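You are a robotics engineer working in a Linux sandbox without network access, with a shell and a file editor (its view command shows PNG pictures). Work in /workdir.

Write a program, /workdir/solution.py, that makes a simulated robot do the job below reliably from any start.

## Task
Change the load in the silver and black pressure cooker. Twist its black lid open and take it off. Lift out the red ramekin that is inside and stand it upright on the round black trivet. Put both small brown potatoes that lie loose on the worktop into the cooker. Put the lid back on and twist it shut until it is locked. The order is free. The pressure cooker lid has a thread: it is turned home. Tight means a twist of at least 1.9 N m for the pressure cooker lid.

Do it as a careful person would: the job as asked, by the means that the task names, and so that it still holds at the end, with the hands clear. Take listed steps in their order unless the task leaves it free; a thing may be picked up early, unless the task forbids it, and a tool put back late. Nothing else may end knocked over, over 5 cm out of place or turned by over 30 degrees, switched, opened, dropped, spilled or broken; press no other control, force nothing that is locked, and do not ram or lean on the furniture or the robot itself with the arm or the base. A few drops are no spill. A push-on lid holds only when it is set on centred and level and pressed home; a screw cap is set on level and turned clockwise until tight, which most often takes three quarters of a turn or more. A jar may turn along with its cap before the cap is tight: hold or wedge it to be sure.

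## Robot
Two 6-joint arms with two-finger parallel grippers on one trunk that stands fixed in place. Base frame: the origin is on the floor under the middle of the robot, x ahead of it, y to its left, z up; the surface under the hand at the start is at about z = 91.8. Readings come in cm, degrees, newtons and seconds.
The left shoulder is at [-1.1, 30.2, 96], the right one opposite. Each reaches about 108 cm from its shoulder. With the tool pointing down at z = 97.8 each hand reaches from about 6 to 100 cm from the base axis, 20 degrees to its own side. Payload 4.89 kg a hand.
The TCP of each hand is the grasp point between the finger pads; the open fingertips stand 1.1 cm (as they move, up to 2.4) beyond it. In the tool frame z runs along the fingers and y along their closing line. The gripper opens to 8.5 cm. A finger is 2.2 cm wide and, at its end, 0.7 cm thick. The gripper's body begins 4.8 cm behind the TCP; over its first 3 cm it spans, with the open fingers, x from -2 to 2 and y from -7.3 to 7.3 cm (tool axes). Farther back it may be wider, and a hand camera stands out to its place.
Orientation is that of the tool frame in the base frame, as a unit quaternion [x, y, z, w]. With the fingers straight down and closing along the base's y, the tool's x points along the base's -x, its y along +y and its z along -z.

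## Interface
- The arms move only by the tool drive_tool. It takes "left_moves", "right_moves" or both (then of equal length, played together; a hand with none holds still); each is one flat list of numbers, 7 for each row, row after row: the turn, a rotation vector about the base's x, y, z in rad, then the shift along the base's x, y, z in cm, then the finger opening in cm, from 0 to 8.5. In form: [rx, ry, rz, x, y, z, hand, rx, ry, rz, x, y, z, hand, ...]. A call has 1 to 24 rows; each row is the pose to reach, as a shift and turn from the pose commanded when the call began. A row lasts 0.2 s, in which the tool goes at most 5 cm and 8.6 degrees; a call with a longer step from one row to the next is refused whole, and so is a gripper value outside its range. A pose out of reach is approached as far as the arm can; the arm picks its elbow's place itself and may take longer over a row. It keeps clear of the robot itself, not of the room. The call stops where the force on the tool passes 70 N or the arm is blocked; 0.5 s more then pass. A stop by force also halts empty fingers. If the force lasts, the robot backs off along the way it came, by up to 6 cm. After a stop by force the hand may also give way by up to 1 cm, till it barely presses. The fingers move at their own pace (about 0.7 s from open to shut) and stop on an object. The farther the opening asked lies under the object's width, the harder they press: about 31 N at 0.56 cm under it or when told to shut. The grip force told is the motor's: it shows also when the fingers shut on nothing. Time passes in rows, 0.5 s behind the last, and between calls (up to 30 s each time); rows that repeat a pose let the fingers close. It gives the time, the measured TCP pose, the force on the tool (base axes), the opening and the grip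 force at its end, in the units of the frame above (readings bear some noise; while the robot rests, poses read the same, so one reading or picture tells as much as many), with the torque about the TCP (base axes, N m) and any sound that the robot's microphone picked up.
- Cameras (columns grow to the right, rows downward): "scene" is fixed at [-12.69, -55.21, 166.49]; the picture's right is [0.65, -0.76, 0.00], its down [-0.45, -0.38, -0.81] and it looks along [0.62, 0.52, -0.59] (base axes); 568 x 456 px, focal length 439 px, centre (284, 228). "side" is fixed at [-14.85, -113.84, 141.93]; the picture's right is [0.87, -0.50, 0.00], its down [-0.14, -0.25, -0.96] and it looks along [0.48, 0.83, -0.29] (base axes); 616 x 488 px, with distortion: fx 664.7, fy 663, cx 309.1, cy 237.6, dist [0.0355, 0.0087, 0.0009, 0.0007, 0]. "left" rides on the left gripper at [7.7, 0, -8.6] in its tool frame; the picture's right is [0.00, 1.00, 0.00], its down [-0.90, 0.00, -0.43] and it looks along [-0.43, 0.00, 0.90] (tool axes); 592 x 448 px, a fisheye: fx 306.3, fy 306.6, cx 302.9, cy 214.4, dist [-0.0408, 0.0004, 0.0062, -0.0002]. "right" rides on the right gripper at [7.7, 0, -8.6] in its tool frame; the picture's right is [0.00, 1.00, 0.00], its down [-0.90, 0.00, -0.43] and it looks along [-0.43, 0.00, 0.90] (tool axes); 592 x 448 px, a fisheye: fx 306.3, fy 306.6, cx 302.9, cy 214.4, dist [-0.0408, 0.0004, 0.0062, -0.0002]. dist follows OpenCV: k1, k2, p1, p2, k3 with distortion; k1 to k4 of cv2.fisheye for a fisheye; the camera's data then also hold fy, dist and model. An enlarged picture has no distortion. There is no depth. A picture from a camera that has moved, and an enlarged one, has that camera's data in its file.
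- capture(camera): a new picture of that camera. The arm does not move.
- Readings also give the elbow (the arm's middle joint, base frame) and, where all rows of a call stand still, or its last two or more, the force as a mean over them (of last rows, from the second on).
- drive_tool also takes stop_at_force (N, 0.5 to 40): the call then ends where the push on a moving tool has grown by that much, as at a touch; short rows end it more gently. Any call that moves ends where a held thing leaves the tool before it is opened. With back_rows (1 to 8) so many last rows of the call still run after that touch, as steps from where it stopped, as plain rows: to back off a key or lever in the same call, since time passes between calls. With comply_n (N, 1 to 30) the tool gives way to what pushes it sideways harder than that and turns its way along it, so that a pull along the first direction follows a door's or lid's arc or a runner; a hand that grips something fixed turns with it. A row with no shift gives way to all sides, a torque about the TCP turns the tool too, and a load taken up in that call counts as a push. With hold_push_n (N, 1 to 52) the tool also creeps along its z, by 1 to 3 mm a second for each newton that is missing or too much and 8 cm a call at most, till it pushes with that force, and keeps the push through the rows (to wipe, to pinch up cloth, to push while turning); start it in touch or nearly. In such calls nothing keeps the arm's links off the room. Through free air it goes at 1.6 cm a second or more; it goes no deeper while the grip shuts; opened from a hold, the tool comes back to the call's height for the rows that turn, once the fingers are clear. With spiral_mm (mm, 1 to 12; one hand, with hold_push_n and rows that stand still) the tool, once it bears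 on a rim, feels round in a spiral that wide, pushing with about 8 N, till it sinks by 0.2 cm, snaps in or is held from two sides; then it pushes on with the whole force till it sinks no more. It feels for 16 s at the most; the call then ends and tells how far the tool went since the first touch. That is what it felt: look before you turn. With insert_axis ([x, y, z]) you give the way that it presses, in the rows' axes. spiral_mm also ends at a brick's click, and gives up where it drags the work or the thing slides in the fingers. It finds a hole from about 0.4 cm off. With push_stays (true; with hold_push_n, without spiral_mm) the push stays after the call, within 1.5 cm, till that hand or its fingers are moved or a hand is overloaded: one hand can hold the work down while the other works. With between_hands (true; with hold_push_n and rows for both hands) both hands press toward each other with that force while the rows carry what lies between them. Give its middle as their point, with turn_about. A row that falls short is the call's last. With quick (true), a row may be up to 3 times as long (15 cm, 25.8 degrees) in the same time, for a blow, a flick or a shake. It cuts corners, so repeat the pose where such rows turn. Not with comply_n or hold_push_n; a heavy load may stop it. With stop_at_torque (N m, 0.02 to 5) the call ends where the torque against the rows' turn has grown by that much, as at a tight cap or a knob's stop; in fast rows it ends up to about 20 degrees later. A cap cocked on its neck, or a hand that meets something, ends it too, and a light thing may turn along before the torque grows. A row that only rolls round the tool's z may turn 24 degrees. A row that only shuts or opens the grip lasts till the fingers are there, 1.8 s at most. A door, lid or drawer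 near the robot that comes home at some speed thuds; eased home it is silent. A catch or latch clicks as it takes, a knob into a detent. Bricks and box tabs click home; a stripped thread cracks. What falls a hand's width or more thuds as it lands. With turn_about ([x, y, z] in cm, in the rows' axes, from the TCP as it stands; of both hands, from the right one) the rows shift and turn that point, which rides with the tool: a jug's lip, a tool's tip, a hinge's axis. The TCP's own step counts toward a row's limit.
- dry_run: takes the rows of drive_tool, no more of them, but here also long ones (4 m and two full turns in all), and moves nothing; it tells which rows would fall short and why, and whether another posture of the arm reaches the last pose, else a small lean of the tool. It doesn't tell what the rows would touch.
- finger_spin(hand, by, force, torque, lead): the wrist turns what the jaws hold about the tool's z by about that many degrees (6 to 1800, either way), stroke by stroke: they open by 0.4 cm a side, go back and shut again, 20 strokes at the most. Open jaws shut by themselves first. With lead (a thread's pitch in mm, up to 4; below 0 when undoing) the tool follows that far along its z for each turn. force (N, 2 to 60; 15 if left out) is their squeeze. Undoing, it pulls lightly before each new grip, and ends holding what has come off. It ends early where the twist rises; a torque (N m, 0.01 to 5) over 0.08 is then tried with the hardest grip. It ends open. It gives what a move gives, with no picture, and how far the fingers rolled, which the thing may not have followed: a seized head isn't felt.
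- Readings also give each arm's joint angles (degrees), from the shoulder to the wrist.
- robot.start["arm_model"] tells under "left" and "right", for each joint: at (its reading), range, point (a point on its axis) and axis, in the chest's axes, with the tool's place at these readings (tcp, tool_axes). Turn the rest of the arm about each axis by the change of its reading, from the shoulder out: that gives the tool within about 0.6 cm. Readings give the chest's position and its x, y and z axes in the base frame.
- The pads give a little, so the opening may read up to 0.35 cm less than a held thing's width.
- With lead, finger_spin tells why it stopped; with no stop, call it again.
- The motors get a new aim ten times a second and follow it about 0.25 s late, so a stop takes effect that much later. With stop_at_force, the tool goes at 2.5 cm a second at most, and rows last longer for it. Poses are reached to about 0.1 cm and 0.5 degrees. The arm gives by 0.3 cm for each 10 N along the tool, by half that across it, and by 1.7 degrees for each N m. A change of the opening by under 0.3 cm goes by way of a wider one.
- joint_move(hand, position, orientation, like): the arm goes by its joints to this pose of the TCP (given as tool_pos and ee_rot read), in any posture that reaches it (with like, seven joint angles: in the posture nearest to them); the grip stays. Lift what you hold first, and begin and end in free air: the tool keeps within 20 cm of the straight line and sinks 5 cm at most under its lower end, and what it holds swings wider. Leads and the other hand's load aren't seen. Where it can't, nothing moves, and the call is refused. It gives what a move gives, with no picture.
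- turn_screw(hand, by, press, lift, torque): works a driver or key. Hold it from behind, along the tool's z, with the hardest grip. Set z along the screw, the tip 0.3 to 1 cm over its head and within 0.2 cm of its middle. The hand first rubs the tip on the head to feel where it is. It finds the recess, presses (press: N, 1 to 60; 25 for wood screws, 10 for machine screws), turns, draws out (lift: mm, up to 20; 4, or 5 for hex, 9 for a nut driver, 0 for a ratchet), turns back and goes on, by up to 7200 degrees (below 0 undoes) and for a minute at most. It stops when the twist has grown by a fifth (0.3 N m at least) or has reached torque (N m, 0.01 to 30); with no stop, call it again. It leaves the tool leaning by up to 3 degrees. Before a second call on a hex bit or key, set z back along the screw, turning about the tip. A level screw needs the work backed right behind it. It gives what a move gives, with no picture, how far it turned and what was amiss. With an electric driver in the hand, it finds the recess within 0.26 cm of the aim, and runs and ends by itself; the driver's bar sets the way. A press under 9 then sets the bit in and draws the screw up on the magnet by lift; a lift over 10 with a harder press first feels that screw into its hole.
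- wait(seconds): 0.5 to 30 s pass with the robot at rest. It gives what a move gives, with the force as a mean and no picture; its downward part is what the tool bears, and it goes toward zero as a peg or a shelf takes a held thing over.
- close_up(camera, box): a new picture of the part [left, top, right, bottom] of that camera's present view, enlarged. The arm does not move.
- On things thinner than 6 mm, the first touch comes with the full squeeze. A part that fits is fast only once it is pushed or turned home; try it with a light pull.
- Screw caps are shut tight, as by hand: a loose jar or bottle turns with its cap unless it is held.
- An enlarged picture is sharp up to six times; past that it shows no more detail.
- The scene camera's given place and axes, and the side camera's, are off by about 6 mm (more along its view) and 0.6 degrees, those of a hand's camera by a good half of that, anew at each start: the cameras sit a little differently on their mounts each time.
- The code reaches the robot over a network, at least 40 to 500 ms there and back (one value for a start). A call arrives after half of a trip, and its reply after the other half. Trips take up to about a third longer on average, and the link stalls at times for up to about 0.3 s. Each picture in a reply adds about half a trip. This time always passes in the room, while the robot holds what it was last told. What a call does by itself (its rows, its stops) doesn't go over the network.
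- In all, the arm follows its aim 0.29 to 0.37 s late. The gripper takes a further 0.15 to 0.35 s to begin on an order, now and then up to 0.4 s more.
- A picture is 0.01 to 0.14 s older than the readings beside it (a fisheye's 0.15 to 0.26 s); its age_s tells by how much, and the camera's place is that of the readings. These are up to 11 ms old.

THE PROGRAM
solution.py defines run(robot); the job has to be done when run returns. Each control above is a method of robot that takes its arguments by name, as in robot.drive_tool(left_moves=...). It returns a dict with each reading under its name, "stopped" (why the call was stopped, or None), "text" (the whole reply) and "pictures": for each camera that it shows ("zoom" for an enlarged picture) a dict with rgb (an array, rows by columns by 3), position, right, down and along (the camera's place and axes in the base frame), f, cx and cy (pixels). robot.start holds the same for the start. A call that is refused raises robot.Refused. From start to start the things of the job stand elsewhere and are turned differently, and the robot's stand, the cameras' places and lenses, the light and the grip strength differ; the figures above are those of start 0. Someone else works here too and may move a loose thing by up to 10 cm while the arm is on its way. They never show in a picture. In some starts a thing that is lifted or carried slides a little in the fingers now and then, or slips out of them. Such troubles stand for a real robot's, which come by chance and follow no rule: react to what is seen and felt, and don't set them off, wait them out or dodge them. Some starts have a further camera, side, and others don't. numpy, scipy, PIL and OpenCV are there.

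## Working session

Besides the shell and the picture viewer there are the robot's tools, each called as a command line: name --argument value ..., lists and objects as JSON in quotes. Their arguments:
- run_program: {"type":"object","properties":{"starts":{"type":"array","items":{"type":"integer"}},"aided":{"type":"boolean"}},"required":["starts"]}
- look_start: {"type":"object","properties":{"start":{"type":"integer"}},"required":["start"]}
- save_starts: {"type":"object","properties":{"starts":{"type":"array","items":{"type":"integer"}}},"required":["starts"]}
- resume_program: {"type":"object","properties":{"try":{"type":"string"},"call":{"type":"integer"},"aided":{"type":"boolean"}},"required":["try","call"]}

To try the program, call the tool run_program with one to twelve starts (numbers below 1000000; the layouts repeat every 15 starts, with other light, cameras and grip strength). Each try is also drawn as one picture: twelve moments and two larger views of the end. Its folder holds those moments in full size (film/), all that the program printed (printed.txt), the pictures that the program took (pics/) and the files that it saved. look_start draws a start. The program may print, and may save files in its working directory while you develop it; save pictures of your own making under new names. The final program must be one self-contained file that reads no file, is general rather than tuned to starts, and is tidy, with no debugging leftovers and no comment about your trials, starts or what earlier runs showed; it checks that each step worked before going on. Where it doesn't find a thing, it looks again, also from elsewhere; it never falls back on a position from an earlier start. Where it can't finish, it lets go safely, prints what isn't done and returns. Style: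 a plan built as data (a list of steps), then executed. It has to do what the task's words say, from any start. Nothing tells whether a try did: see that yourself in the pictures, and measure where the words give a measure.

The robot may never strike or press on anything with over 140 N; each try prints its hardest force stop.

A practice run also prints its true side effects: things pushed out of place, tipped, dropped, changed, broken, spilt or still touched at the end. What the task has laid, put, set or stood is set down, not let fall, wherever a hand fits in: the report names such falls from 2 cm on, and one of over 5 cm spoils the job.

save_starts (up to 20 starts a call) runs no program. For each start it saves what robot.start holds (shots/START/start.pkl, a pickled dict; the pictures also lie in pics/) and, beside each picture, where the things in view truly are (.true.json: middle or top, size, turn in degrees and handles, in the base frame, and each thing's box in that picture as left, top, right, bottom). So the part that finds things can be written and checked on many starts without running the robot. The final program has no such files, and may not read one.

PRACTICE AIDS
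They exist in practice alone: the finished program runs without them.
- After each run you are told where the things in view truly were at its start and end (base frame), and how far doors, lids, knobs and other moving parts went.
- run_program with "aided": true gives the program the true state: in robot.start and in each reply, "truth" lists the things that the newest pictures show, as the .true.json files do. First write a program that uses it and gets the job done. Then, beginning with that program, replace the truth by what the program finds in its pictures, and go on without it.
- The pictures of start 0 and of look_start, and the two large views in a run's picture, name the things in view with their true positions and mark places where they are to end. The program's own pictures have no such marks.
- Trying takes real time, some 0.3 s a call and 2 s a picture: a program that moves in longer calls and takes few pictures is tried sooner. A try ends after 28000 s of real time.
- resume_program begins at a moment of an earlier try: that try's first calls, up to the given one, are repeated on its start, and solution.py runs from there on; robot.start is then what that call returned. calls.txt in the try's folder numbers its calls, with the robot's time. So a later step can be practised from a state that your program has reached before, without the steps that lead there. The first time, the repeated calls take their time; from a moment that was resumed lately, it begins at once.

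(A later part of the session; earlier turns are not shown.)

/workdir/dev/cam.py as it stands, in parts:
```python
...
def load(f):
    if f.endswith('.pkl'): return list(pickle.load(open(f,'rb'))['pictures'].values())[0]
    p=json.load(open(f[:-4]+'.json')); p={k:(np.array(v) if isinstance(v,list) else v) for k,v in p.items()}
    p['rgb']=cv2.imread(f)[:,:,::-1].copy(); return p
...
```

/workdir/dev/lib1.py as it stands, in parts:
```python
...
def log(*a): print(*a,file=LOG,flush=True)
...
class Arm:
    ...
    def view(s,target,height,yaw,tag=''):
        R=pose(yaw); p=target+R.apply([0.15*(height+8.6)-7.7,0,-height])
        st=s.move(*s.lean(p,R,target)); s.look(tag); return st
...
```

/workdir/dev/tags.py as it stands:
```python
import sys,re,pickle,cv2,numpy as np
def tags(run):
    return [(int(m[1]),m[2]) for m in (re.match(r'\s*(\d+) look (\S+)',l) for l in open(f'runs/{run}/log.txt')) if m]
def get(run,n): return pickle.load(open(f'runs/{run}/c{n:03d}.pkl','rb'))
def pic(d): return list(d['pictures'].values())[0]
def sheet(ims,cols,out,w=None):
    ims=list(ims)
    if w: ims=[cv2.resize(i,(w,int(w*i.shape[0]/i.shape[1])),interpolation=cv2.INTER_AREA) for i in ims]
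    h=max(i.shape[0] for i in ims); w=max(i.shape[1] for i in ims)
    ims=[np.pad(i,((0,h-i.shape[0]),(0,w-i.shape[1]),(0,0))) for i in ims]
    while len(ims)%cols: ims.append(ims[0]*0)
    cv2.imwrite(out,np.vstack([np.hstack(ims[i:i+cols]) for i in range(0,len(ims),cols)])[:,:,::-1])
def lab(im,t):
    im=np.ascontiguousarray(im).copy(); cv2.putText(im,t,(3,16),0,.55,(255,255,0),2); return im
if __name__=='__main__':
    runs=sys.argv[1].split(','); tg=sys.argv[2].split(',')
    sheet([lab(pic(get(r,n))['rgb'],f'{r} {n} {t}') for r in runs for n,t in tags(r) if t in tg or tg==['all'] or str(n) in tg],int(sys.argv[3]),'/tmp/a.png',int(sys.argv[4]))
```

```bash
cd /workdir
python - <<'E'
import pickle,numpy as np
from scipy.spatial.transform import Rotation as R
for s in range(0,20,2):
    d=pickle.load(open(f'shots/{s}/start.pkl','rb'))
    for h in('left',):
        p=d['pictures'][h]; r=R.from_quat(d[h+'_ee_rot']).inv()
        print(s,h,r.apply(np.array(p['position'])-d[h+'_tool_pos']).round(2),r.apply(p['along']).round(3),r.apply(p['right']).round(3),p['rgb'].shape,p['f'],p['cx'],p['cy'],p['dist'])
print({k:v for k,v in p.items() if k!='rgb'}); print(d.keys())
E
python dev/tags.py 008_start5 pot,potnear,straddle,up,overtrivet,neartrivet,ramdone,potato,overpot,potdone 5 390
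```

```text
0 left [ 7.6  -0.05 -8.64] [-0.432 -0.     0.902] [0.    1.    0.001] (448, 592, 3) 306.3 302.9 214.4 [-0.0408  0.0004  0.0062 -0.0002]
2 left [ 7.74 -0.04 -8.63] [-0.43   0.     0.903] [-0.  1. -0.] (448, 592, 3) 306.3 302.9 214.4 [-0.0408  0.0004  0.0062 -0.0002]
4 left [ 7.64 -0.08 -8.61] [-0.431 -0.     0.902] [0.    1.    0.001] (448, 592, 3) 306.3 302.9 214.4 [-0.0408  0.0004  0.0062 -0.0002]
6 left [ 7.63 -0.04 -8.66] [-0.43  -0.002  0.903] [-0.001  1.     0.002] (448, 592, 3) 306.3 302.9 214.4 [-0.0408  0.0004  0.0062 -0.0002]
8 left [ 7.68 -0.07 -8.63] [-0.431 -0.     0.902] [-0.  1.  0.] (448, 592, 3) 306.3 302.9 214.4 [-0.0408  0.0004  0.0062 -0.0002]
10 left [ 7.76  0.03 -8.63] [-0.43   0.001  0.903] [ 0.001  1.    -0.001] (448, 592, 3) 306.3 302.9 214.4 [-0.0408  0.0004  0.0062 -0.0002]
12 left [ 7.63  0.05 -8.63] [-0.431 -0.     0.902] [0.001 1.    0.001] (448, 592, 3) 306.3 302.9 214.4 [-0.0408  0.0004  0.0062 -0.0002]
14 left [ 7.69 -0.08 -8.64] [-0.429 -0.002  0.903] [-0.     1.     0.002] (448, 592, 3) 306.3 302.9 214.4 [-0.0408  0.0004  0.0062 -0.0002]
16 left [ 7.65  0.09 -8.63] [-0.43  -0.     0.903] [-0.001  1.    -0.   ] (448, 592, 3) 306.3 302.9 214.4 [-0.0408  0.0004  0.0062 -0.0002]
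18 left [ 7.77  0.   -8.66] [-0.43   0.002  0.903] [ 0.     1.    -0.002] (448, 592, 3) 306.3 302.9 214.4 [-0.0408  0.0004  0.0062 -0.0002]
{'position': array([ 29.17,  11.89, 139.91]), 'right': array([-4.0e-04,  1.0e+00,  2.1e-03]), 'down': array([ 9.031e-01, -5.000e-04,  4.295e-01]), 'along': array([ 0.4295,  0.0022, -0.9031]), 'f': 306.3, 'cx': 302.9, 'cy': 214.4, 'fy': 306.6, 'dist': array([-0.0408,  0.0004,  0.0062, -0.0002]), 'model': 'fisheye', 'age_s': 0.199}
dict_keys(['stopped', 'text', 'clock', 'left_tool_pos', 'left_ee_rot', 'left_wrist_force', 'left_ft_torque', 'left_grip_width', 'left_finger_force', 'left_joint angles', 'left_elbow', 'right_tool_pos', 'right_ee_rot', 'right_wrist_force', 'right_ft_torque', 'right_grip_width', 'right_finger_force', 'right_joint angles', 'right_elbow', 'chest position', 'chest axes', 'pictures', 'arm_model'])
```

View /tmp/a.png

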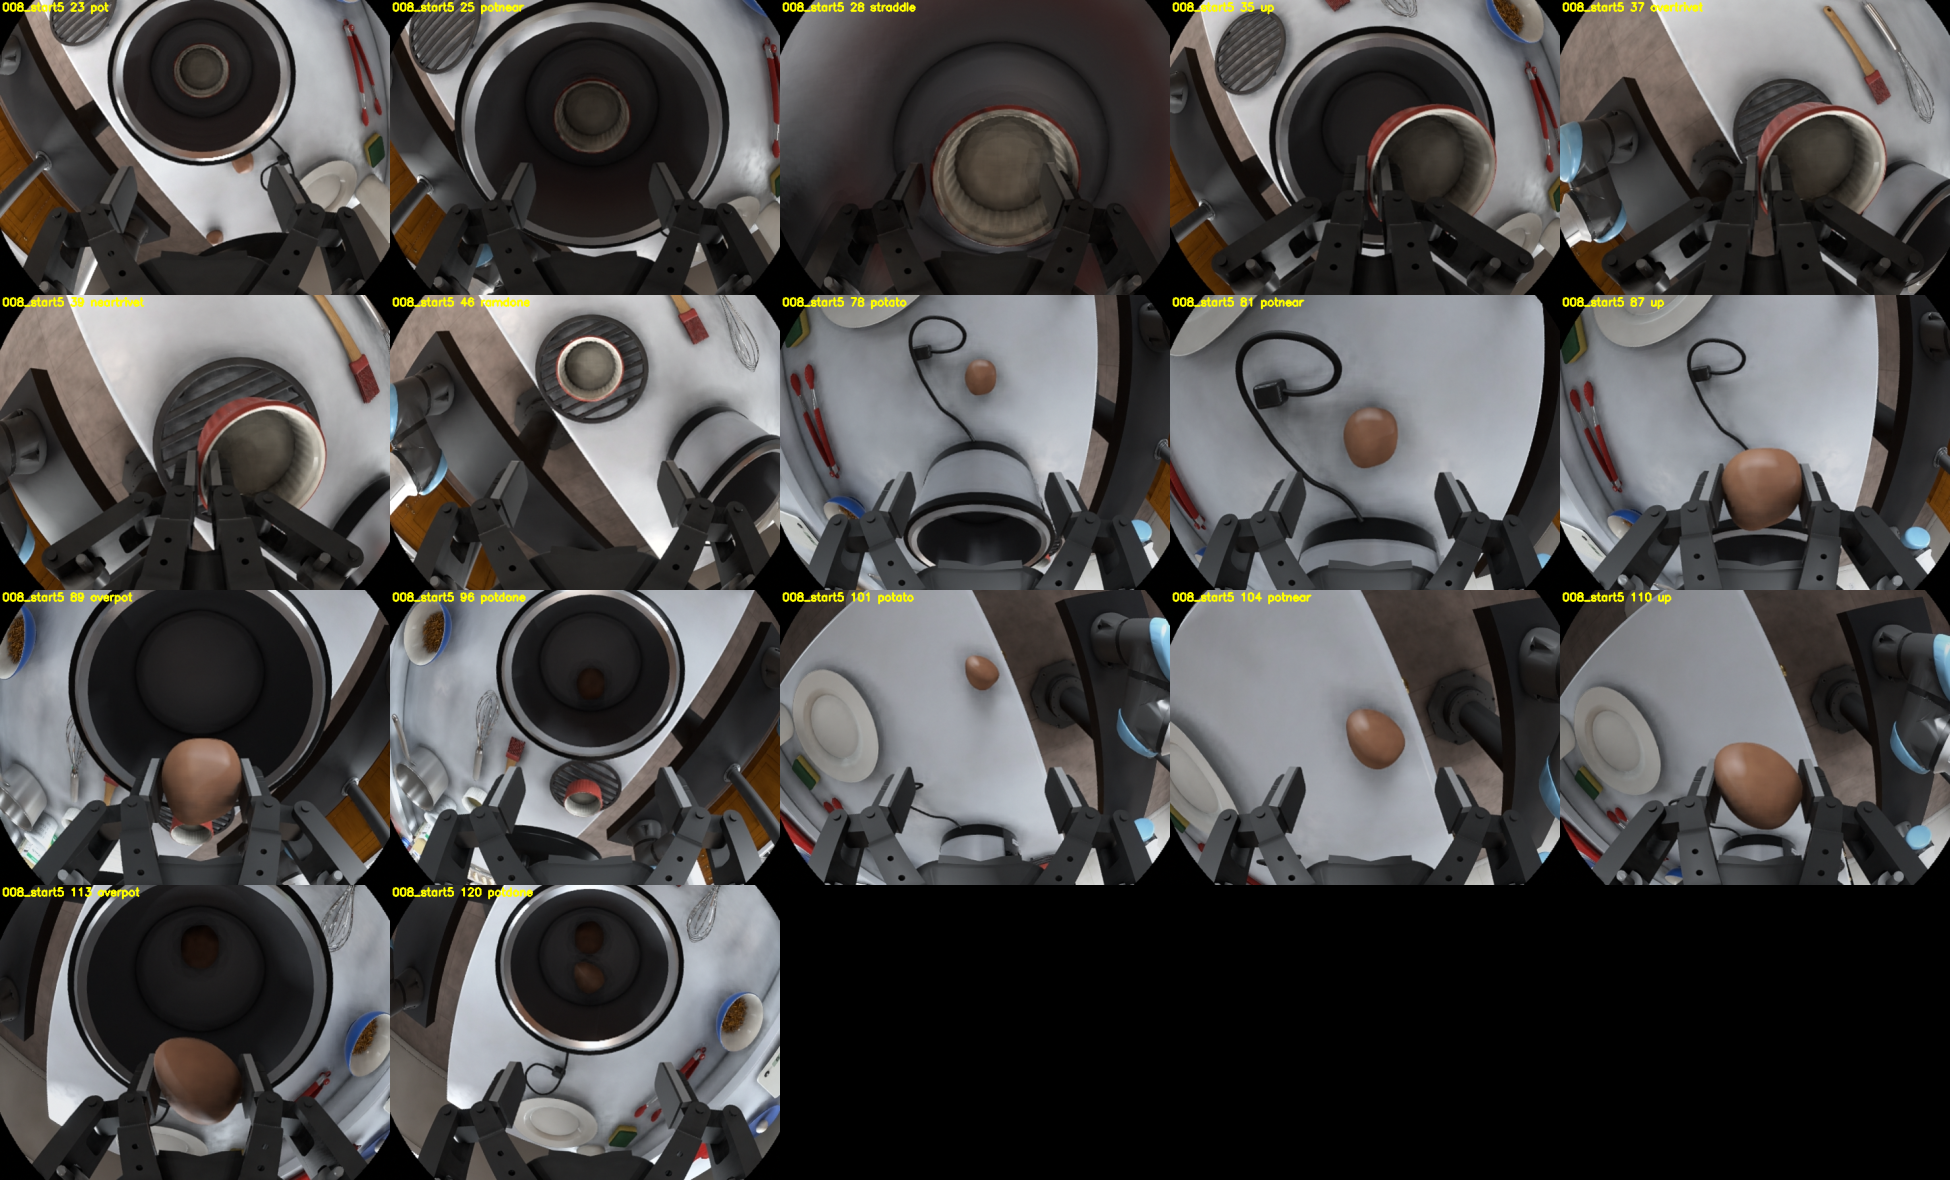

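```bash
mkdir -p /workdir/src && cd /workdir && cat > dev/see0.py <<'E'
import cv2, numpy as np
from collections import namedtuple
from scipy import ndimage
from scipy.spatial.transform import Rotation
UP=np.array([0,0,1.])
def at(xy,z): return np.array([xy[0],xy[1],z],float)
def heading(d):
    a=np.radians(d); return np.stack([np.cos(a),np.sin(a),0*a],-1)
def gap(a,b): return float(np.hypot(a[0]-b[0],a[1]-b[1]))
Circle=namedtuple('Circle','centre support')
class View:
    def __init__(self,picture,tool=None):
        self.camera=picture; self.tool=tool
        self.eye=np.array(picture['position'],float)
        self.axes=np.array([picture[k] for k in('right','down','along')],float)
        rgb=cv2.GaussianBlur(np.float32(picture['rgb']),(0,0),.7)
        low=rgb.min(-1)
        self.rgb=rgb/np.maximum(np.median(rgb[low>=np.percentile(low,85)],axis=0),1)
    def colours(self,points):
        cam=self.camera
        x,y,z=np.moveaxis((points-self.eye)@self.axes.T,-1,0)
        off=np.hypot(x,y)+1e-9; angle=np.arctan2(off,z)
        if cam.get('model')=='fisheye':
            scale=angle*np.polyval([*cam['dist'][::-1],1],angle**2)/off
        else: scale=1/np.maximum(z,1e-3)
        u=np.float32(cam['cx']+cam['f']*x*scale); v=np.float32(cam['cy']+cam.get('fy',cam['f'])*y*scale)
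        h,w=self.rgb.shape[:2]
        seen=(angle<1.0)&(u>1)&(u<w-2)&(v>1)&(v<h-2)
        if self.tool:
            pos,rot,width=self.tool
            eye=rot.inv().apply(self.eye-pos); ray=(points-self.eye)@rot.as_matrix()
            front=eye+ray*((eye[0]-1.5)/np.maximum(-ray[...,:1],1e-6))
            seen&=(front[...,2]>2.4)|((front[...,2]>-3)&(abs(front[...,1])<.36*width-.5))
        return cv2.remap(self.rgb,u,v,cv2.INTER_LINEAR),seen
    def plan(self,centre,half,step):
        g=np.arange(-half,half+step/2,step)
        points=centre+np.stack([*np.meshgrid(g,g,indexing='ij'),np.zeros((len(g),)*2)],-1)
        return (points,*self.colours(points))
    def circles(self,centre,radius,sign,within,count=3):
        step=radius/30
        points,rgb,seen=self.plan(centre,within+radius+2,step)
        shade=np.log(rgb.mean(-1)+.08)
        slope=np.stack([ndimage.gaussian_filter(shade,1.5,order=o) for o in((1,0),(0,1))])
        slope*=ndimage.minimum_filter(seen,7)/(np.hypot(*slope)+.03)
        grid=np.mgrid[-34:35,-34:35]; r=np.hypot(*grid)+1e-9
        ring=np.exp(-.5*((r-30)/1.2)**2)
        score=sign*sum(cv2.filter2D(s,-1,k,borderType=cv2.BORDER_CONSTANT) for s,k in zip(slope,grid/r*ring/ring.sum()))
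        score*=np.linalg.norm(points-centre,axis=-1)<=within
        peaks=(score==ndimage.maximum_filter(score,15))&(score>.15)
        return points[peaks][np.argsort(-score[peaks])[:count]],np.sort(score[peaks])[::-1][:count]
    def fit(self,centre,radius,sign,tilt=Rotation.identity(),spans=(.13,.04),dbg=None):
        flat=heading(np.arange(0,360,3.)); spokes=tilt.apply(flat)
        model=np.c_[flat[:,:2],np.ones(len(flat))]
        trios=np.random.default_rng(0).integers(len(flat),size=(300,3))
        for span in spans:
            offsets=np.linspace(-span,span,61)*radius
            rgb,seen=self.colours(centre+spokes[:,None]*(radius+offsets)[:,None])
            shade=np.sqrt(rgb.mean(-1)+.01)
            slope=sign*ndimage.gaussian_filter1d(shade,2,axis=1,order=1)/(offsets[1]-offsets[0])
            slope*=ndimage.minimum_filter1d(seen,9,axis=1)
            edge=offsets[slope.argmax(1)]; sharp=slope.max(1)>.12
            guesses=(np.linalg.pinv(model[trios])@edge[trios][...,None])[...,0]
            agree=(abs(guesses@model.T-edge)<.06+.1*span*radius)&sharp
            good=agree[agree.sum(1).argmax()]
            if good.sum()<12: return Circle(centre,0)
            dx,dy,dr=np.linalg.lstsq(model[good],edge[good],rcond=None)[0]
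            if dbg is not None: dbg.append((edge-model@[dx,dy,dr],good,slope.max(1)))
            centre=self.eye+(centre+tilt.apply([dx,dy,0])-self.eye)*radius/(radius+dr)
        return Circle(centre,good.mean())
E
cat > dev/data.py <<'E'
import sys,glob,os; sys.path.insert(0,'/workdir/dev')
from tags import *
from scipy.spatial.transform import Rotation
np.set_printoptions(precision=2,suppress=True,linewidth=170)
M=np.array([[0,1,0],[-.9025,0,-.4307],[-.4307,0,.9025]])
def tool(p,w):
    A=np.array([p['right'],p['down'],p['along']]); R=Rotation.from_matrix(A.T@M)
    return np.array(p['position'])-R.apply([7.7,0,-8.63]),R,w
def items(tg,runs=None):
    for r in runs or sorted(os.path.basename(x) for x in glob.glob('/workdir/runs/00[689]*')):
        w={'l':8.5,'r':8.5}
        for l in open(f'/workdir/runs/{r}/log.txt'):
            s=l.split()
            if len(s)>3 and s[2] in 'lr' and 'w' in s: w[s[2]]=float(s[s.index('w')+1])
            if len(s)>2 and s[1]=='look' and s[2] in tg:
                d=get(r,int(s[0])); h=list(d['pictures'])[0]; p=pic(d)
                T={}
                for t in d['truth']:
                    if 'centre' in t: T.setdefault(t['name'],[]).append(t)
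                yield r,int(s[0]),s[2],h,p,tool(p,w[h[0]]),T
E
cat > /tmp/t1.py <<'E'
from data import *
from see0 import *
import time
for r,n,tg,h,p,tl,T in items('lid lidnear gripped over pot potnear rimlook potdone parklook regripped'.split(),['008_start5','008_start9','009_start0','009_start12']):
    v=View(p,tl); t0=time.time()
    if tg in('pot','potnear','rimlook','potdone'):
        if 'pressure cooker' not in T: continue
        c=at(T['pressure cooker'][0]['centre'],108.3); R,s=10.95,-1
        if gap(c,tl[0])>8: continue
    else: c=np.array(T['pressure cooker lid'][0]['centre'])-2.6*UP; R,s=11.5,1
    k,sc=v.circles(c+[2,-1,0],R,s,12)
    if not len(k): print(r,n,tg,'none'); continue
    f=v.fit(k[0],R,s)
    print(r[4:],n,tg,h[0],sc,tl[1].inv().apply(f.centre-c),round(f.support,2),round(time.time()-t0,2))
E
PYTHONPATH=dev python /tmp/t1.py
```

```text
Traceback (most recent call last):
  File "/tmp/t1.py", line 1, in <module>
    from data import *
  File "/workdir/dev/data.py", line 2, in <module>
    from tags import *
  File "/workdir/dev/tags.py", line 1, in <module>
    import sys,re,pickle,cv2,numpy as np
ModuleNotFoundError: No module named 'cv2'
```

```bash
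cd /workdir && echo $PYTHONPATH; cat > py <<'E'
#!/bin/bash
PYTHONDONTWRITEBYTECODE=1 PYTHONPATH=/workdir/dev:/workdir:$PYTHONPATH exec python "$@"
E
chmod +x py; ./py /tmp/t1.py
```

```text
start5 6 lid r [0.73 0.16 0.15] [-0.32  0.14 -0.25] 0.96 0.01
start5 8 lidnear r [0.47 0.17 0.16] [-0.34  0.1  -0.4 ] 0.61 0.01
start5 11 gripped r [0.37 0.16 0.16] [-0.33  0.1  -0.47] 0.49 0.01
start5 23 pot l [0.2  0.17] [ 1.04  9.02 -2.12] 0.14 0.01
008_start5 25 potnear none
start5 52 over r [0.33] [-0.29  0.08 -0.38] 0.48 0.01
start5 64 lid l [0.7  0.22] [0.41 0.27 0.01] 0.86 0.01
start5 66 lidnear l [0.43] [ 0.36  0.27 -0.19] 0.62 0.01
start5 69 gripped l [0.32] [ 0.4   0.22 -0.12] 0.45 0.01
start5 96 potdone r [0.23] [  7.69  -0.54 -12.11] 0.12 0.01
start5 120 potdone r [0.19] [ -3.26  -0.3  -11.69] 0.11 0.01
start5 124 over l [0.33] [ 0.44  0.3  -0.14] 0.46 0.01
start9 6 lid r [0.74 0.17 0.16] [-0.01  0.02 -0.69] 0.94 0.01
start9 8 lidnear r [0.44 0.17 0.16] [-0.1   0.05 -0.84] 0.62 0.01
start9 11 gripped r [0.32] [-0.11  0.06 -0.89] 0.46 0.01
start9 23 pot l [0.21 0.2 ] [ 2.62 -7.94  0.2 ] 0.13 0.01
008_start9 25 potnear none
start9 52 over r [0.3] [-0.08  0.05 -0.81] 0.47 0.01
start9 65 lid l [0.7  0.17] [-0.04 -0.07  0.  ] 0.96 0.01
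start9 67 lidnear l [0.42] [-0.11  0.02 -0.26] 0.61 0.01
start9 70 gripped l [0.32] [-0.08  0.05 -0.2 ] 0.48 0.01
start9 97 potdone r [0.2  0.19] [ 0.06  0.16 -0.05] 0.85 0.01
start9 121 potdone r [0.21 0.2  0.15] [-0.02 -0.05 -0.07] 0.84 0.01
start9 125 over l [0.32] [-0.08  0.05 -0.25] 0.48 0.01
start0 5 lid l [0.75 0.16] [-0.03 -0.04 -0.53] 0.91 0.01
start0 7 lidnear l [0.48 0.23 0.18] [-0.08 -0.02 -0.78] 0.63 0.01
start0 10 gripped l [0.35 0.18 0.16] [-0.   -0.01 -0.74] 0.46 0.01
start0 33 parklook l [0.86] [-0.1  -0.14 -0.43] 1.0 0.01
start0 35 parklook l [0.83 0.23 0.2 ] [ 0.06 -0.28 -0.44] 1.0 0.01
start0 37 parklook l [0.82] [ 0.19 -0.16 -0.4 ] 1.0 0.01
start0 40 rimlook l [0.16] [ 3.55 10.01 -1.82] 0.12 0.01
start0 43 rimlook l [0.2 0.2] [-0.   -0.3   0.08] 1.0 0.01
009_start0 46 rimlook none
start0 49 rimlook l [0.22 0.18] [ 3.12 -7.57 -0.45] 0.15 0.01
start0 51 parklook l [0.84] [-0.12 -0.14 -0.43] 1.0 0.01
start0 58 regripped l [0.32 0.19] [-0.12 -0.1  -0.68] 0.48 0.01
start0 62 over l [0.34] [-0.07 -0.05 -0.68] 0.49 0.01
start12 5 lid l [0.72 0.22 0.17] [-0.09  0.03  0.02] 0.89 0.01
start12 7 lidnear l [0.49 0.22] [-0.16  0.04 -0.23] 0.58 0.01
start12 10 gripped l [0.37 0.19] [-0.14 -0.   -0.26] 0.51 0.01
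start12 33 parklook l [0.82] [-0.05 -0.12  0.02] 1.0 0.01
start12 35 parklook l [0.84 0.19] [-0.07 -0.27  0.02] 1.0 0.01
start12 37 parklook l [0.81] [ 0.05 -0.26  0.05] 1.0 0.01
009_start12 40 rimlook none
start12 43 rimlook l [0.15] [ 0.68  8.77 -1.77] 0.13 0.01
009_start12 46 rimlook none
start12 49 rimlook l [0.16] [ 2.03 -8.73 -0.76] 0.12 0.01
start12 51 parklook l [0.83] [-0.06 -0.1   0.04] 1.0 0.01
start12 58 regripped l [0.34 0.15] [-0.23  0.02 -0.22] 0.48 0.01
start12 62 over l [0.35] [-0.51  0.02 -0.04] 0.5 0.01
```

```bash
cd /workdir && cat > /tmp/t1.py <<'E'
from data import *
from see0 import *
from collections import defaultdict
D=defaultdict(lambda:defaultdict(list)); res=defaultdict(list)
for r,n,tg,h,p,tl,T in items('lid lidnear gripped over pot potnear rimlook potdone parklook regripped set'.split()):
    v=View(p,tl)
    if 'pressure cooker' in T and T['pressure cooker'][0]['tilt']>2: continue
    if tg in('pot','potnear','rimlook','potdone'):
        if 'pressure cooker' not in T: continue
        c=at(T['pressure cooker'][0]['centre'],108.3); R,s=10.95,-1
        if gap(c,tl[0])>8: continue
        k,sc=v.circles(c+[2,-1,0],9.6,1,12); key='rimnear' if tg=='potnear' else 'rim'
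    else:
        c=np.array(T['pressure cooker lid'][0]['centre'])-2.6*UP; R,s=11.5,1
        k,sc=v.circles(c+[2,-1,0],R,s,12); key={'lid':'far','parklook':'far','lidnear':'near'}.get(tg,'held')
    if not len(k): print(r,n,tg,'none'); continue
    dbg=[]; f=v.fit(k[0],R,s,dbg=dbg)
    D[r,h][key].append([*tl[1].inv().apply(f.centre-c),f.support,sc[0]])
    e,g,sl=dbg[-1]; yaw=np.degrees(np.arctan2(*tl[1].apply([1,0,0])[1::-1]))
    res[key].append(np.roll(np.where(g,e,np.nan),-int(round(yaw/3))))
for k,d in D.items():
    print(k[0][4:],k[1][0],*[f'{q} {np.mean(d[q],0)[:3]} {np.min(d[q],0)[3:]}' for q in('far','held','rim') if q in d])
import warnings; warnings.simplefilter('ignore')
for k in res: print(k,np.nanmean(np.array(res[k]).reshape(-1,20,6),(0,2)))
E
./py /tmp/t1.py
```

```text
start0 r far [-0.24 -0.08  0.28] [0.99 0.72] held [-0.19 -0.06  0.08] [0.47 0.32] rim [-0.2  -0.09  0.84] [0.88 0.41]
start0 l far [-0.12 -0.11 -0.47] [0.9  0.73] held [-0.06 -0.09 -0.68] [0.43 0.31] rim [0.04 0.01 0.05] [0.86 0.59]
start12 r far [-0.26 -0.17 -0.13] [0.95 0.72] held [-0.28 -0.25 -0.26] [0.47 0.31] rim [-0.26 -0.22  0.5 ] [0.88 0.47]
start12 l far [-0.22 -0.04  0.06] [0.8  0.71] held [-0.21  0.01 -0.21] [0.47 0.33] rim [-0.03 -0.03  0.55] [0.86 0.42]
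start1 r far [ 0.1   0.62 -0.55] [0.93 0.72] held [ 0.    0.57 -0.72] [0.44 0.3 ] rim [-0.    0.57  0.08] [0.83 0.57]
start1 l far [ 0.21 -0.27 -0.24] [0.88 0.72] held [ 0.17 -0.22 -0.37] [0.47 0.31] rim [ 0.11 -0.26  0.34] [0.84 0.52]
start10 r far [ 0.15  0.46 -0.14] [0.94 0.71] held [ 0.08  0.44 -0.31] [0.46 0.3 ] rim [0.08 0.39 0.48] [0.84 0.48]
start10 l far [ 0.31 -0.17 -0.55] [0.89 0.72] held [ 0.27 -0.11 -0.75] [0.41 0.29] rim [ 0.19 -0.2   0.04] [0.84 0.61]
start3 r far [-0.14  0.35 -0.31] [0.93 0.73] held [-0.12  0.28 -0.52] [0.48 0.33] rim [-0.2   0.3   0.22] [0.85 0.56]
start3 l far [ 0.09  0.45 -0.71] [0.68 0.73] held [-0.23  0.46 -0.69] [0.31 0.31] rim [ 0.1   0.53 -0.15] [0.84 0.63]
start5 r far [-0.32  0.14 -0.25] [0.96 0.73] held [-0.31  0.09 -0.42] [0.47 0.33] rim [-0.33  0.07  0.39] [0.87 0.51]
start5 l far [0.41 0.27 0.01] [0.86 0.7 ] held [ 0.42  0.25 -0.14] [0.45 0.32] rim [0.34 0.14 0.6 ] [0.85 0.44]
start6 r far [-0.75  0.39  0.23] [0.99 0.73] held [-0.64  0.41  0.07] [0.47 0.34]
start6 l far [ 0.12  0.25 -0.11] [0.86 0.71] held [ 0.04  0.08 -0.16] [0.35 0.31] rim [0.15 0.36 0.54] [0.85 0.44]
start8 r far [-0.2   0.17  0.02] [0.99 0.72] held [-0.34  0.22 -0.16] [0.46 0.34]
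start8 l far [0.24 0.02 0.06] [0.88 0.7 ] held [ 0.21 -0.04 -0.15] [0.45 0.32] rim [0.32 0.09 0.61] [0.84 0.42]
start9 r far [-0.01  0.02 -0.69] [0.94 0.74] held [-0.1   0.04 -0.84] [0.46 0.3 ] rim [ 0.02  0.05 -0.06] [0.84 0.64]
start9 l far [-0.04 -0.07  0.  ] [0.96 0.7 ] held [-0.07  0.03 -0.22] [0.48 0.32] rim [-0.02 -0.05  0.55] [0.88 0.43]
start0 l far [ 0.   -0.15 -0.44] [0.91 0.75] held [-0.06 -0.05 -0.7 ] [0.46 0.32] rim [ 0.02 -0.15  0.08] [1.   0.68]
start12 l far [-0.04 -0.14  0.03] [0.89 0.72] held [-0.29  0.01 -0.17] [0.47 0.34] rim [-0.05 -0.17  0.61] [1.   0.48]
far [-0.01 -0.   -0.   -0.   -0.01  0.01  0.01  0.01  0.01  0.   -0.01 -0.01 -0.01 -0.    0.    0.01  0.01  0.01  0.   -0.01]
near [ 0.03  0.02  0.   -0.01 -0.03 -0.04   nan   nan  0.06  0.06  0.05  0.02   nan   nan -0.05 -0.03 -0.02  0.    0.02  0.02]
held [ 0.    0.   -0.   -0.01  0.    0.02   nan   nan   nan   nan   nan   nan   nan   nan   nan  0.   -0.   -0.    0.    0.  ]
rim [-0.   -0.01 -0.01 -0.01 -0.    0.01  0.01  0.01  0.   -0.   -0.   -0.01 -0.01  0.    0.    0.01  0.01  0.01  0.   -0.  ]
rimnear [-0.01  0.   -0.    0.    0.     nan   nan   nan   nan   nan   nan   nan   nan   nan   nan -0.01 -0.    0.01  0.01 -0.  ]
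```

```bash
cd /workdir
cat >> dev/see0.py <<'E'
def bar_direction(view,top):
    angles=np.arange(0,180,1.); along,across=heading(angles),heading(angles+90)
    s=np.linspace(-6.5,6.5,27); t=np.arange(-1.6,1.61,.08)
    pts=top+along[:,None,None]*s[:,None,None]+across[:,None,None]*t[:,None]
    rgb,seen=view.colours(pts.reshape(len(angles),-1,3))
    shade=np.log(rgb.mean(-1)+.03).reshape(pts.shape[:3]); seen=seen.reshape(shade.shape).all(-1,keepdims=True)
    steps=np.tanh(np.diff(shade)/.05)*seen
    score=((steps.sum(1)/np.maximum(seen.sum(1),8))**2).mean(1)
    score=ndimage.gaussian_filter1d(score,1,mode='wrap')
    return angles[score.argmax()],score.max()/np.median(score)
E
cat > /tmp/t2.py <<'E'
from data import *
from see0 import *
from collections import defaultdict
O=defaultdict(list)
for r,n,tg,h,p,tl,T in items('lid lidnear gripped over parklook regripped liddone survey pot potnear rimlook up overtrivet neartrivet ramdone potdone'.split()):
    v=View(p,tl)
    if tg in 'lid lidnear gripped over parklook regripped liddone'.split():
        t=T['pressure cooker lid'][0]; f=v.fit(np.array(t['centre'])-2*UP,11.32,1)
        a,s=bar_direction(v,f.centre+4.5*UP); O['bar',tg].append([(a-t['yaw']+90)%180-90,s])
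    def do(key,c,R,s,R0=None,s0=None,w=15):
        k,sc=v.circles(c+[2,-1,0],R0 or R,s0 or s,w)
        F=[v.fit(x,R,s) for x in k]
        if not F: print(r,n,tg,key,'none'); return
        i=np.argmin([gap(f.centre,c) for f in F]); f=F[i]
        O[key,tg].append([*tl[1].inv().apply(f.centre-c),f.support,sc[i],i,max([g.support for g in F if gap(g.centre,f.centre)>1]+[0])])
        if gap(f.centre,c)>1.5: print(r,n,tg,key,np.array(O[key,tg][-1]))
    if tg=='survey' and n<5:
        do('lid',np.array(T['pressure cooker lid'][0]['centre'])-2*UP,11.32,1,w=40)
    if tg in('survey','overtrivet','neartrivet','ramdone') and h=='left' and 'trivet' in T: do('trivet',at(T['trivet'][0]['centre'],93.3),9,1,w=40)
    if tg in('pot','potnear','rimlook','ramdone','up','overtrivet','neartrivet') and h=='left' and 'ramekin' in T:
        t=[t for t in T['ramekin'] if abs(t['size'][2]-4.6)<.15]
        if t: do('ramekin',np.array(t[0]['centre'])+2.2*UP,4.3,-1,w=6)
for k,x in O.items():
    x=np.array(x); print(k,len(x),'\n   med',np.median(x,0),'min',x.min(0),'max',x.max(0))
E
./py /tmp/t2.py
```

```text
006_start0 37 overtrivet ramekin [3.04 4.55 1.24 0.21 0.16 0.   0.  ]
006_start12 2 survey lid [ -6.28 -14.89  46.36   0.12   0.23   1.     0.18]
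006_start12 4 survey lid [ 11.25 -12.17  -4.21   0.11   0.23   1.     0.16]
006_start12 37 overtrivet ramekin none
008_start10 37 overtrivet ramekin none
008_start3 37 overtrivet ramekin none
008_start5 37 overtrivet ramekin none
008_start5 39 neartrivet ramekin [ 1.3  -1.63 -2.55  0.22  0.24  0.    0.  ]
008_start6 2 survey lid [1.95 1.07 1.76 0.26 0.27 0.   0.17]
008_start6 4 survey lid [-0.05  0.93  4.17  0.21  0.23  1.    0.14]
008_start6 37 overtrivet ramekin none
008_start7 2 survey lid [ 9.52 11.32 -2.25  0.12  0.23  0.    0.12]Traceback (most recent call last):
  File "/tmp/t2.py", line 18, in <module>
    do('lid',np.array(T['pressure cooker lid'][0]['centre'])-2*UP,11.32,1,w=40)
                      ~^^^^^^^^^^^^^^^^^^^^^^^
KeyError: 'pressure cooker lid'
```

```bash
cd /workdir && sed -i "s/if tg=='survey' and n<5:/if 0:/" /tmp/t2.py && ./py /tmp/t2.py | grep -v "overtrivet ramekin"
```

```text
008_start5 39 neartrivet ramekin [ 1.3  -1.63 -2.55  0.22  0.24  0.    0.  ]
009_start0 60 up ramekin none
009_start12 60 up ramekin none
('trivet', 'survey') 12 
   med [ 0.11 -0.11  0.25  0.89  0.83  0.    0.16] min [-0.17 -0.3  -0.56  0.72  0.73  0.    0.13] max [0.47 0.45 0.54 0.97 0.84 0.   0.4 ]
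('bar', 'lid') 20 
   med [ 0.   41.64] min [-1.   22.99] max [ 1.   57.15]
('bar', 'lidnear') 20 
   med [0.   6.23] min [-1.   5.1] max [ 0.   10.37]
('bar', 'gripped') 20 
   med [ 0.   31.21] min [-1.   12.32] max [ 0.   50.87]
('ramekin', 'pot') 9 
   med [ 0.19  0.01 -0.    0.97  0.76  0.    0.42] min [ 0.07 -0.3  -0.68  0.9   0.69  0.    0.34] max [0.43 0.53 0.06 0.99 0.79 0.   0.45]
('ramekin', 'potnear') 9 
   med [0.17 0.   0.04 0.94 0.71 0.   0.34] min [ 0.02 -0.23 -0.66  0.9   0.57  0.    0.28] max [0.4  0.49 0.18 0.97 0.75 0.   0.47]
('ramekin', 'up') 9 
   med [ 0.18  0.12 -0.07  0.33  0.26  0.    0.23] min [-0.16 -0.69 -1.67  0.23  0.23  0.    0.19] max [0.8  0.45 0.44 0.38 0.28 0.   0.31]
('trivet', 'overtrivet') 9 
   med [0.18 0.04 0.25 0.48 0.38 0.   0.25] min [ 0.07 -0.27 -0.34  0.47  0.36  0.    0.22] max [0.44 0.53 0.53 0.5  0.39 0.   0.28]
('ramekin', 'overtrivet') 2 
   med [1.56 2.33 0.75 0.28 0.16 0.   0.  ] min [0.08 0.11 0.25 0.21 0.16 0.   0.  ] max [3.04 4.55 1.24 0.36 0.16 0.   0.  ]
('trivet', 'neartrivet') 9 
   med [0.17 0.04 0.02 0.47 0.38 0.   0.  ] min [ 0.01 -0.22 -0.61  0.45  0.37  0.    0.  ] max [0.43 0.47 0.22 0.5  0.38 0.   0.12]
('ramekin', 'neartrivet') 9 
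   med [0.14 0.17 0.09 0.34 0.21 0.   0.28] min [-0.25 -1.63 -2.55  0.2   0.19  0.    0.  ] max [1.3  0.46 0.54 0.38 0.24 1.   0.36]
('trivet', 'ramdone') 9 
   med [0.2  0.02 0.22 0.98 0.78 0.   0.14] min [ 0.04 -0.29 -0.37  0.93  0.71  0.    0.1 ] max [0.42 0.52 0.45 1.   0.84 0.   0.28]
('ramekin', 'ramdone') 9 
   med [ 0.19  0.06 -0.43  0.78  0.74  0.    0.38] min [ 0.04 -0.35 -0.81  0.69  0.6   0.    0.33] max [0.43 0.5  0.11 0.93 0.76 0.   0.42]
('bar', 'over') 19 
   med [ 0.   30.44] min [-1.    8.23] max [  0.   108.73]
('bar', 'liddone') 17 
   med [ 0.   45.71] min [-1.    4.19] max [20.   58.18]
('bar', 'parklook') 8 
   med [ 0.   24.01] min [ 0.   12.08] max [ 0.  35.2]
('ramekin', 'rimlook') 8 
   med [ 0.09 -0.16 -0.34  0.92  0.72  0.    0.35] min [-0.11 -0.37 -0.63  0.9   0.69  0.    0.26] max [ 0.24 -0.01  0.14  0.97  0.75  0.    0.43]
('bar', 'regripped') 2 
   med [ 0.   19.33] min [ 0.   17.61] max [ 0.   21.05]
```

```bash
cd /workdir && cat > /tmp/t3.py <<'E'
from data import *
from see0 import *
from collections import defaultdict
O=defaultdict(list)
def feat(rgb):
    l=np.log(rgb+.01); return np.stack([l[...,0]-l[...,1],l[...,1]-l[...,2],rgb[...,0]],-1)
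for r,n,tg,h,p,tl,T in items('survey potato potnear potdone overpot'.split()):
    v=View(p,tl)
    if 'pressure cooker' not in T: continue
    c=np.array(T['pressure cooker'][0]['centre'])
    def add(key,q,half=1.2):
        _,rgb,seen=v.plan(np.array(q,float),half,.3)
        if seen.all(): f=feat(rgb).reshape(-1,3); O[key].append([*np.median(f,0),f[:,2].std()/f[:,2].mean()])
    for t in T.get('potato',[]):
        if t['centre'][2]>100 or h=='left': continue
        if gap(t['centre'],c)<9:
            if tg in('potdone','overpot'): add('inpot',t['centre'])
        elif tg in('survey','potato','potnear') and gap(t['centre'],tl[0])<45: add('potato',t['centre'])
    if tg=='potdone': add('cheese',at(c+[36,8,0],96)); add('floor',at(c+[-32,0,0],92)); add('potwall',at(c+[5.5,3.2,0],97),.6)
    if tg=='survey' and h=='left': add('brushhead',at(c+[5,25,0],93),.6); add('handle',at(c+[5.3,36,0],93),.3)
    if tg=='survey': add('cabinet',at(c+[-27.5,0,0],92)*[1,0,1]+[0,tl[0][1]+5,0])
for k,x in O.items(): print(k,len(x),*np.percentile(x,[0,10,50,90,100],axis=0))
E
./py /tmp/t3.py
```

```text
brushhead 12 [0.55 0.02 0.44 0.03] [0.58 0.03 0.47 0.04] [0.62 0.04 0.53 0.06] [0.65 0.06 0.57 0.07] [0.65 0.07 0.62 0.08]
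handle 12 [-0.01 -0.03  0.69  0.  ] [-0.01 -0.02  0.74  0.01] [ 0.01 -0.    0.78  0.02] [0.14 0.16 0.84 0.03] [0.17 0.19 0.98 0.05]
potato 79 [0.28 0.2  0.54 0.04] [0.31 0.21 0.62 0.04] [0.33 0.24 0.68 0.08] [0.36 0.28 0.78 0.14] [0.39 0.3  0.85 0.18]
inpot 28 [0.34 0.24 0.17 0.04] [0.36 0.26 0.22 0.06] [0.37 0.29 0.28 0.1 ] [0.42 0.34 0.37 0.13] [0.55 0.42 0.38 0.22]
cheese 15 [-0.02 -0.02  0.36  0.01] [-0.01 -0.02  0.43  0.01] [-0.01 -0.01  0.82  0.03] [0.49 0.89 0.87 0.12] [0.5  0.97 0.89 0.14]
floor 11 [-0.   -0.    0.07  0.03] [0.01 0.   0.08 0.05] [0.14 0.08 0.27 0.38] [0.28 0.19 0.38 0.45] [0.29 0.19 0.5  0.67]
potwall 16 [ 0.03 -0.02  0.08  0.02] [ 0.03 -0.    0.19  0.02] [0.03 0.02 0.27 0.03] [0.08 0.05 0.34 0.08] [0.11 0.08 0.45 0.09]
cabinet 21 [0.26 0.19 0.42 0.04] [0.29 0.26 0.43 0.07] [0.39 0.55 0.48 0.1 ] [0.43 0.71 0.57 0.16] [0.45 0.81 0.65 0.17]
```

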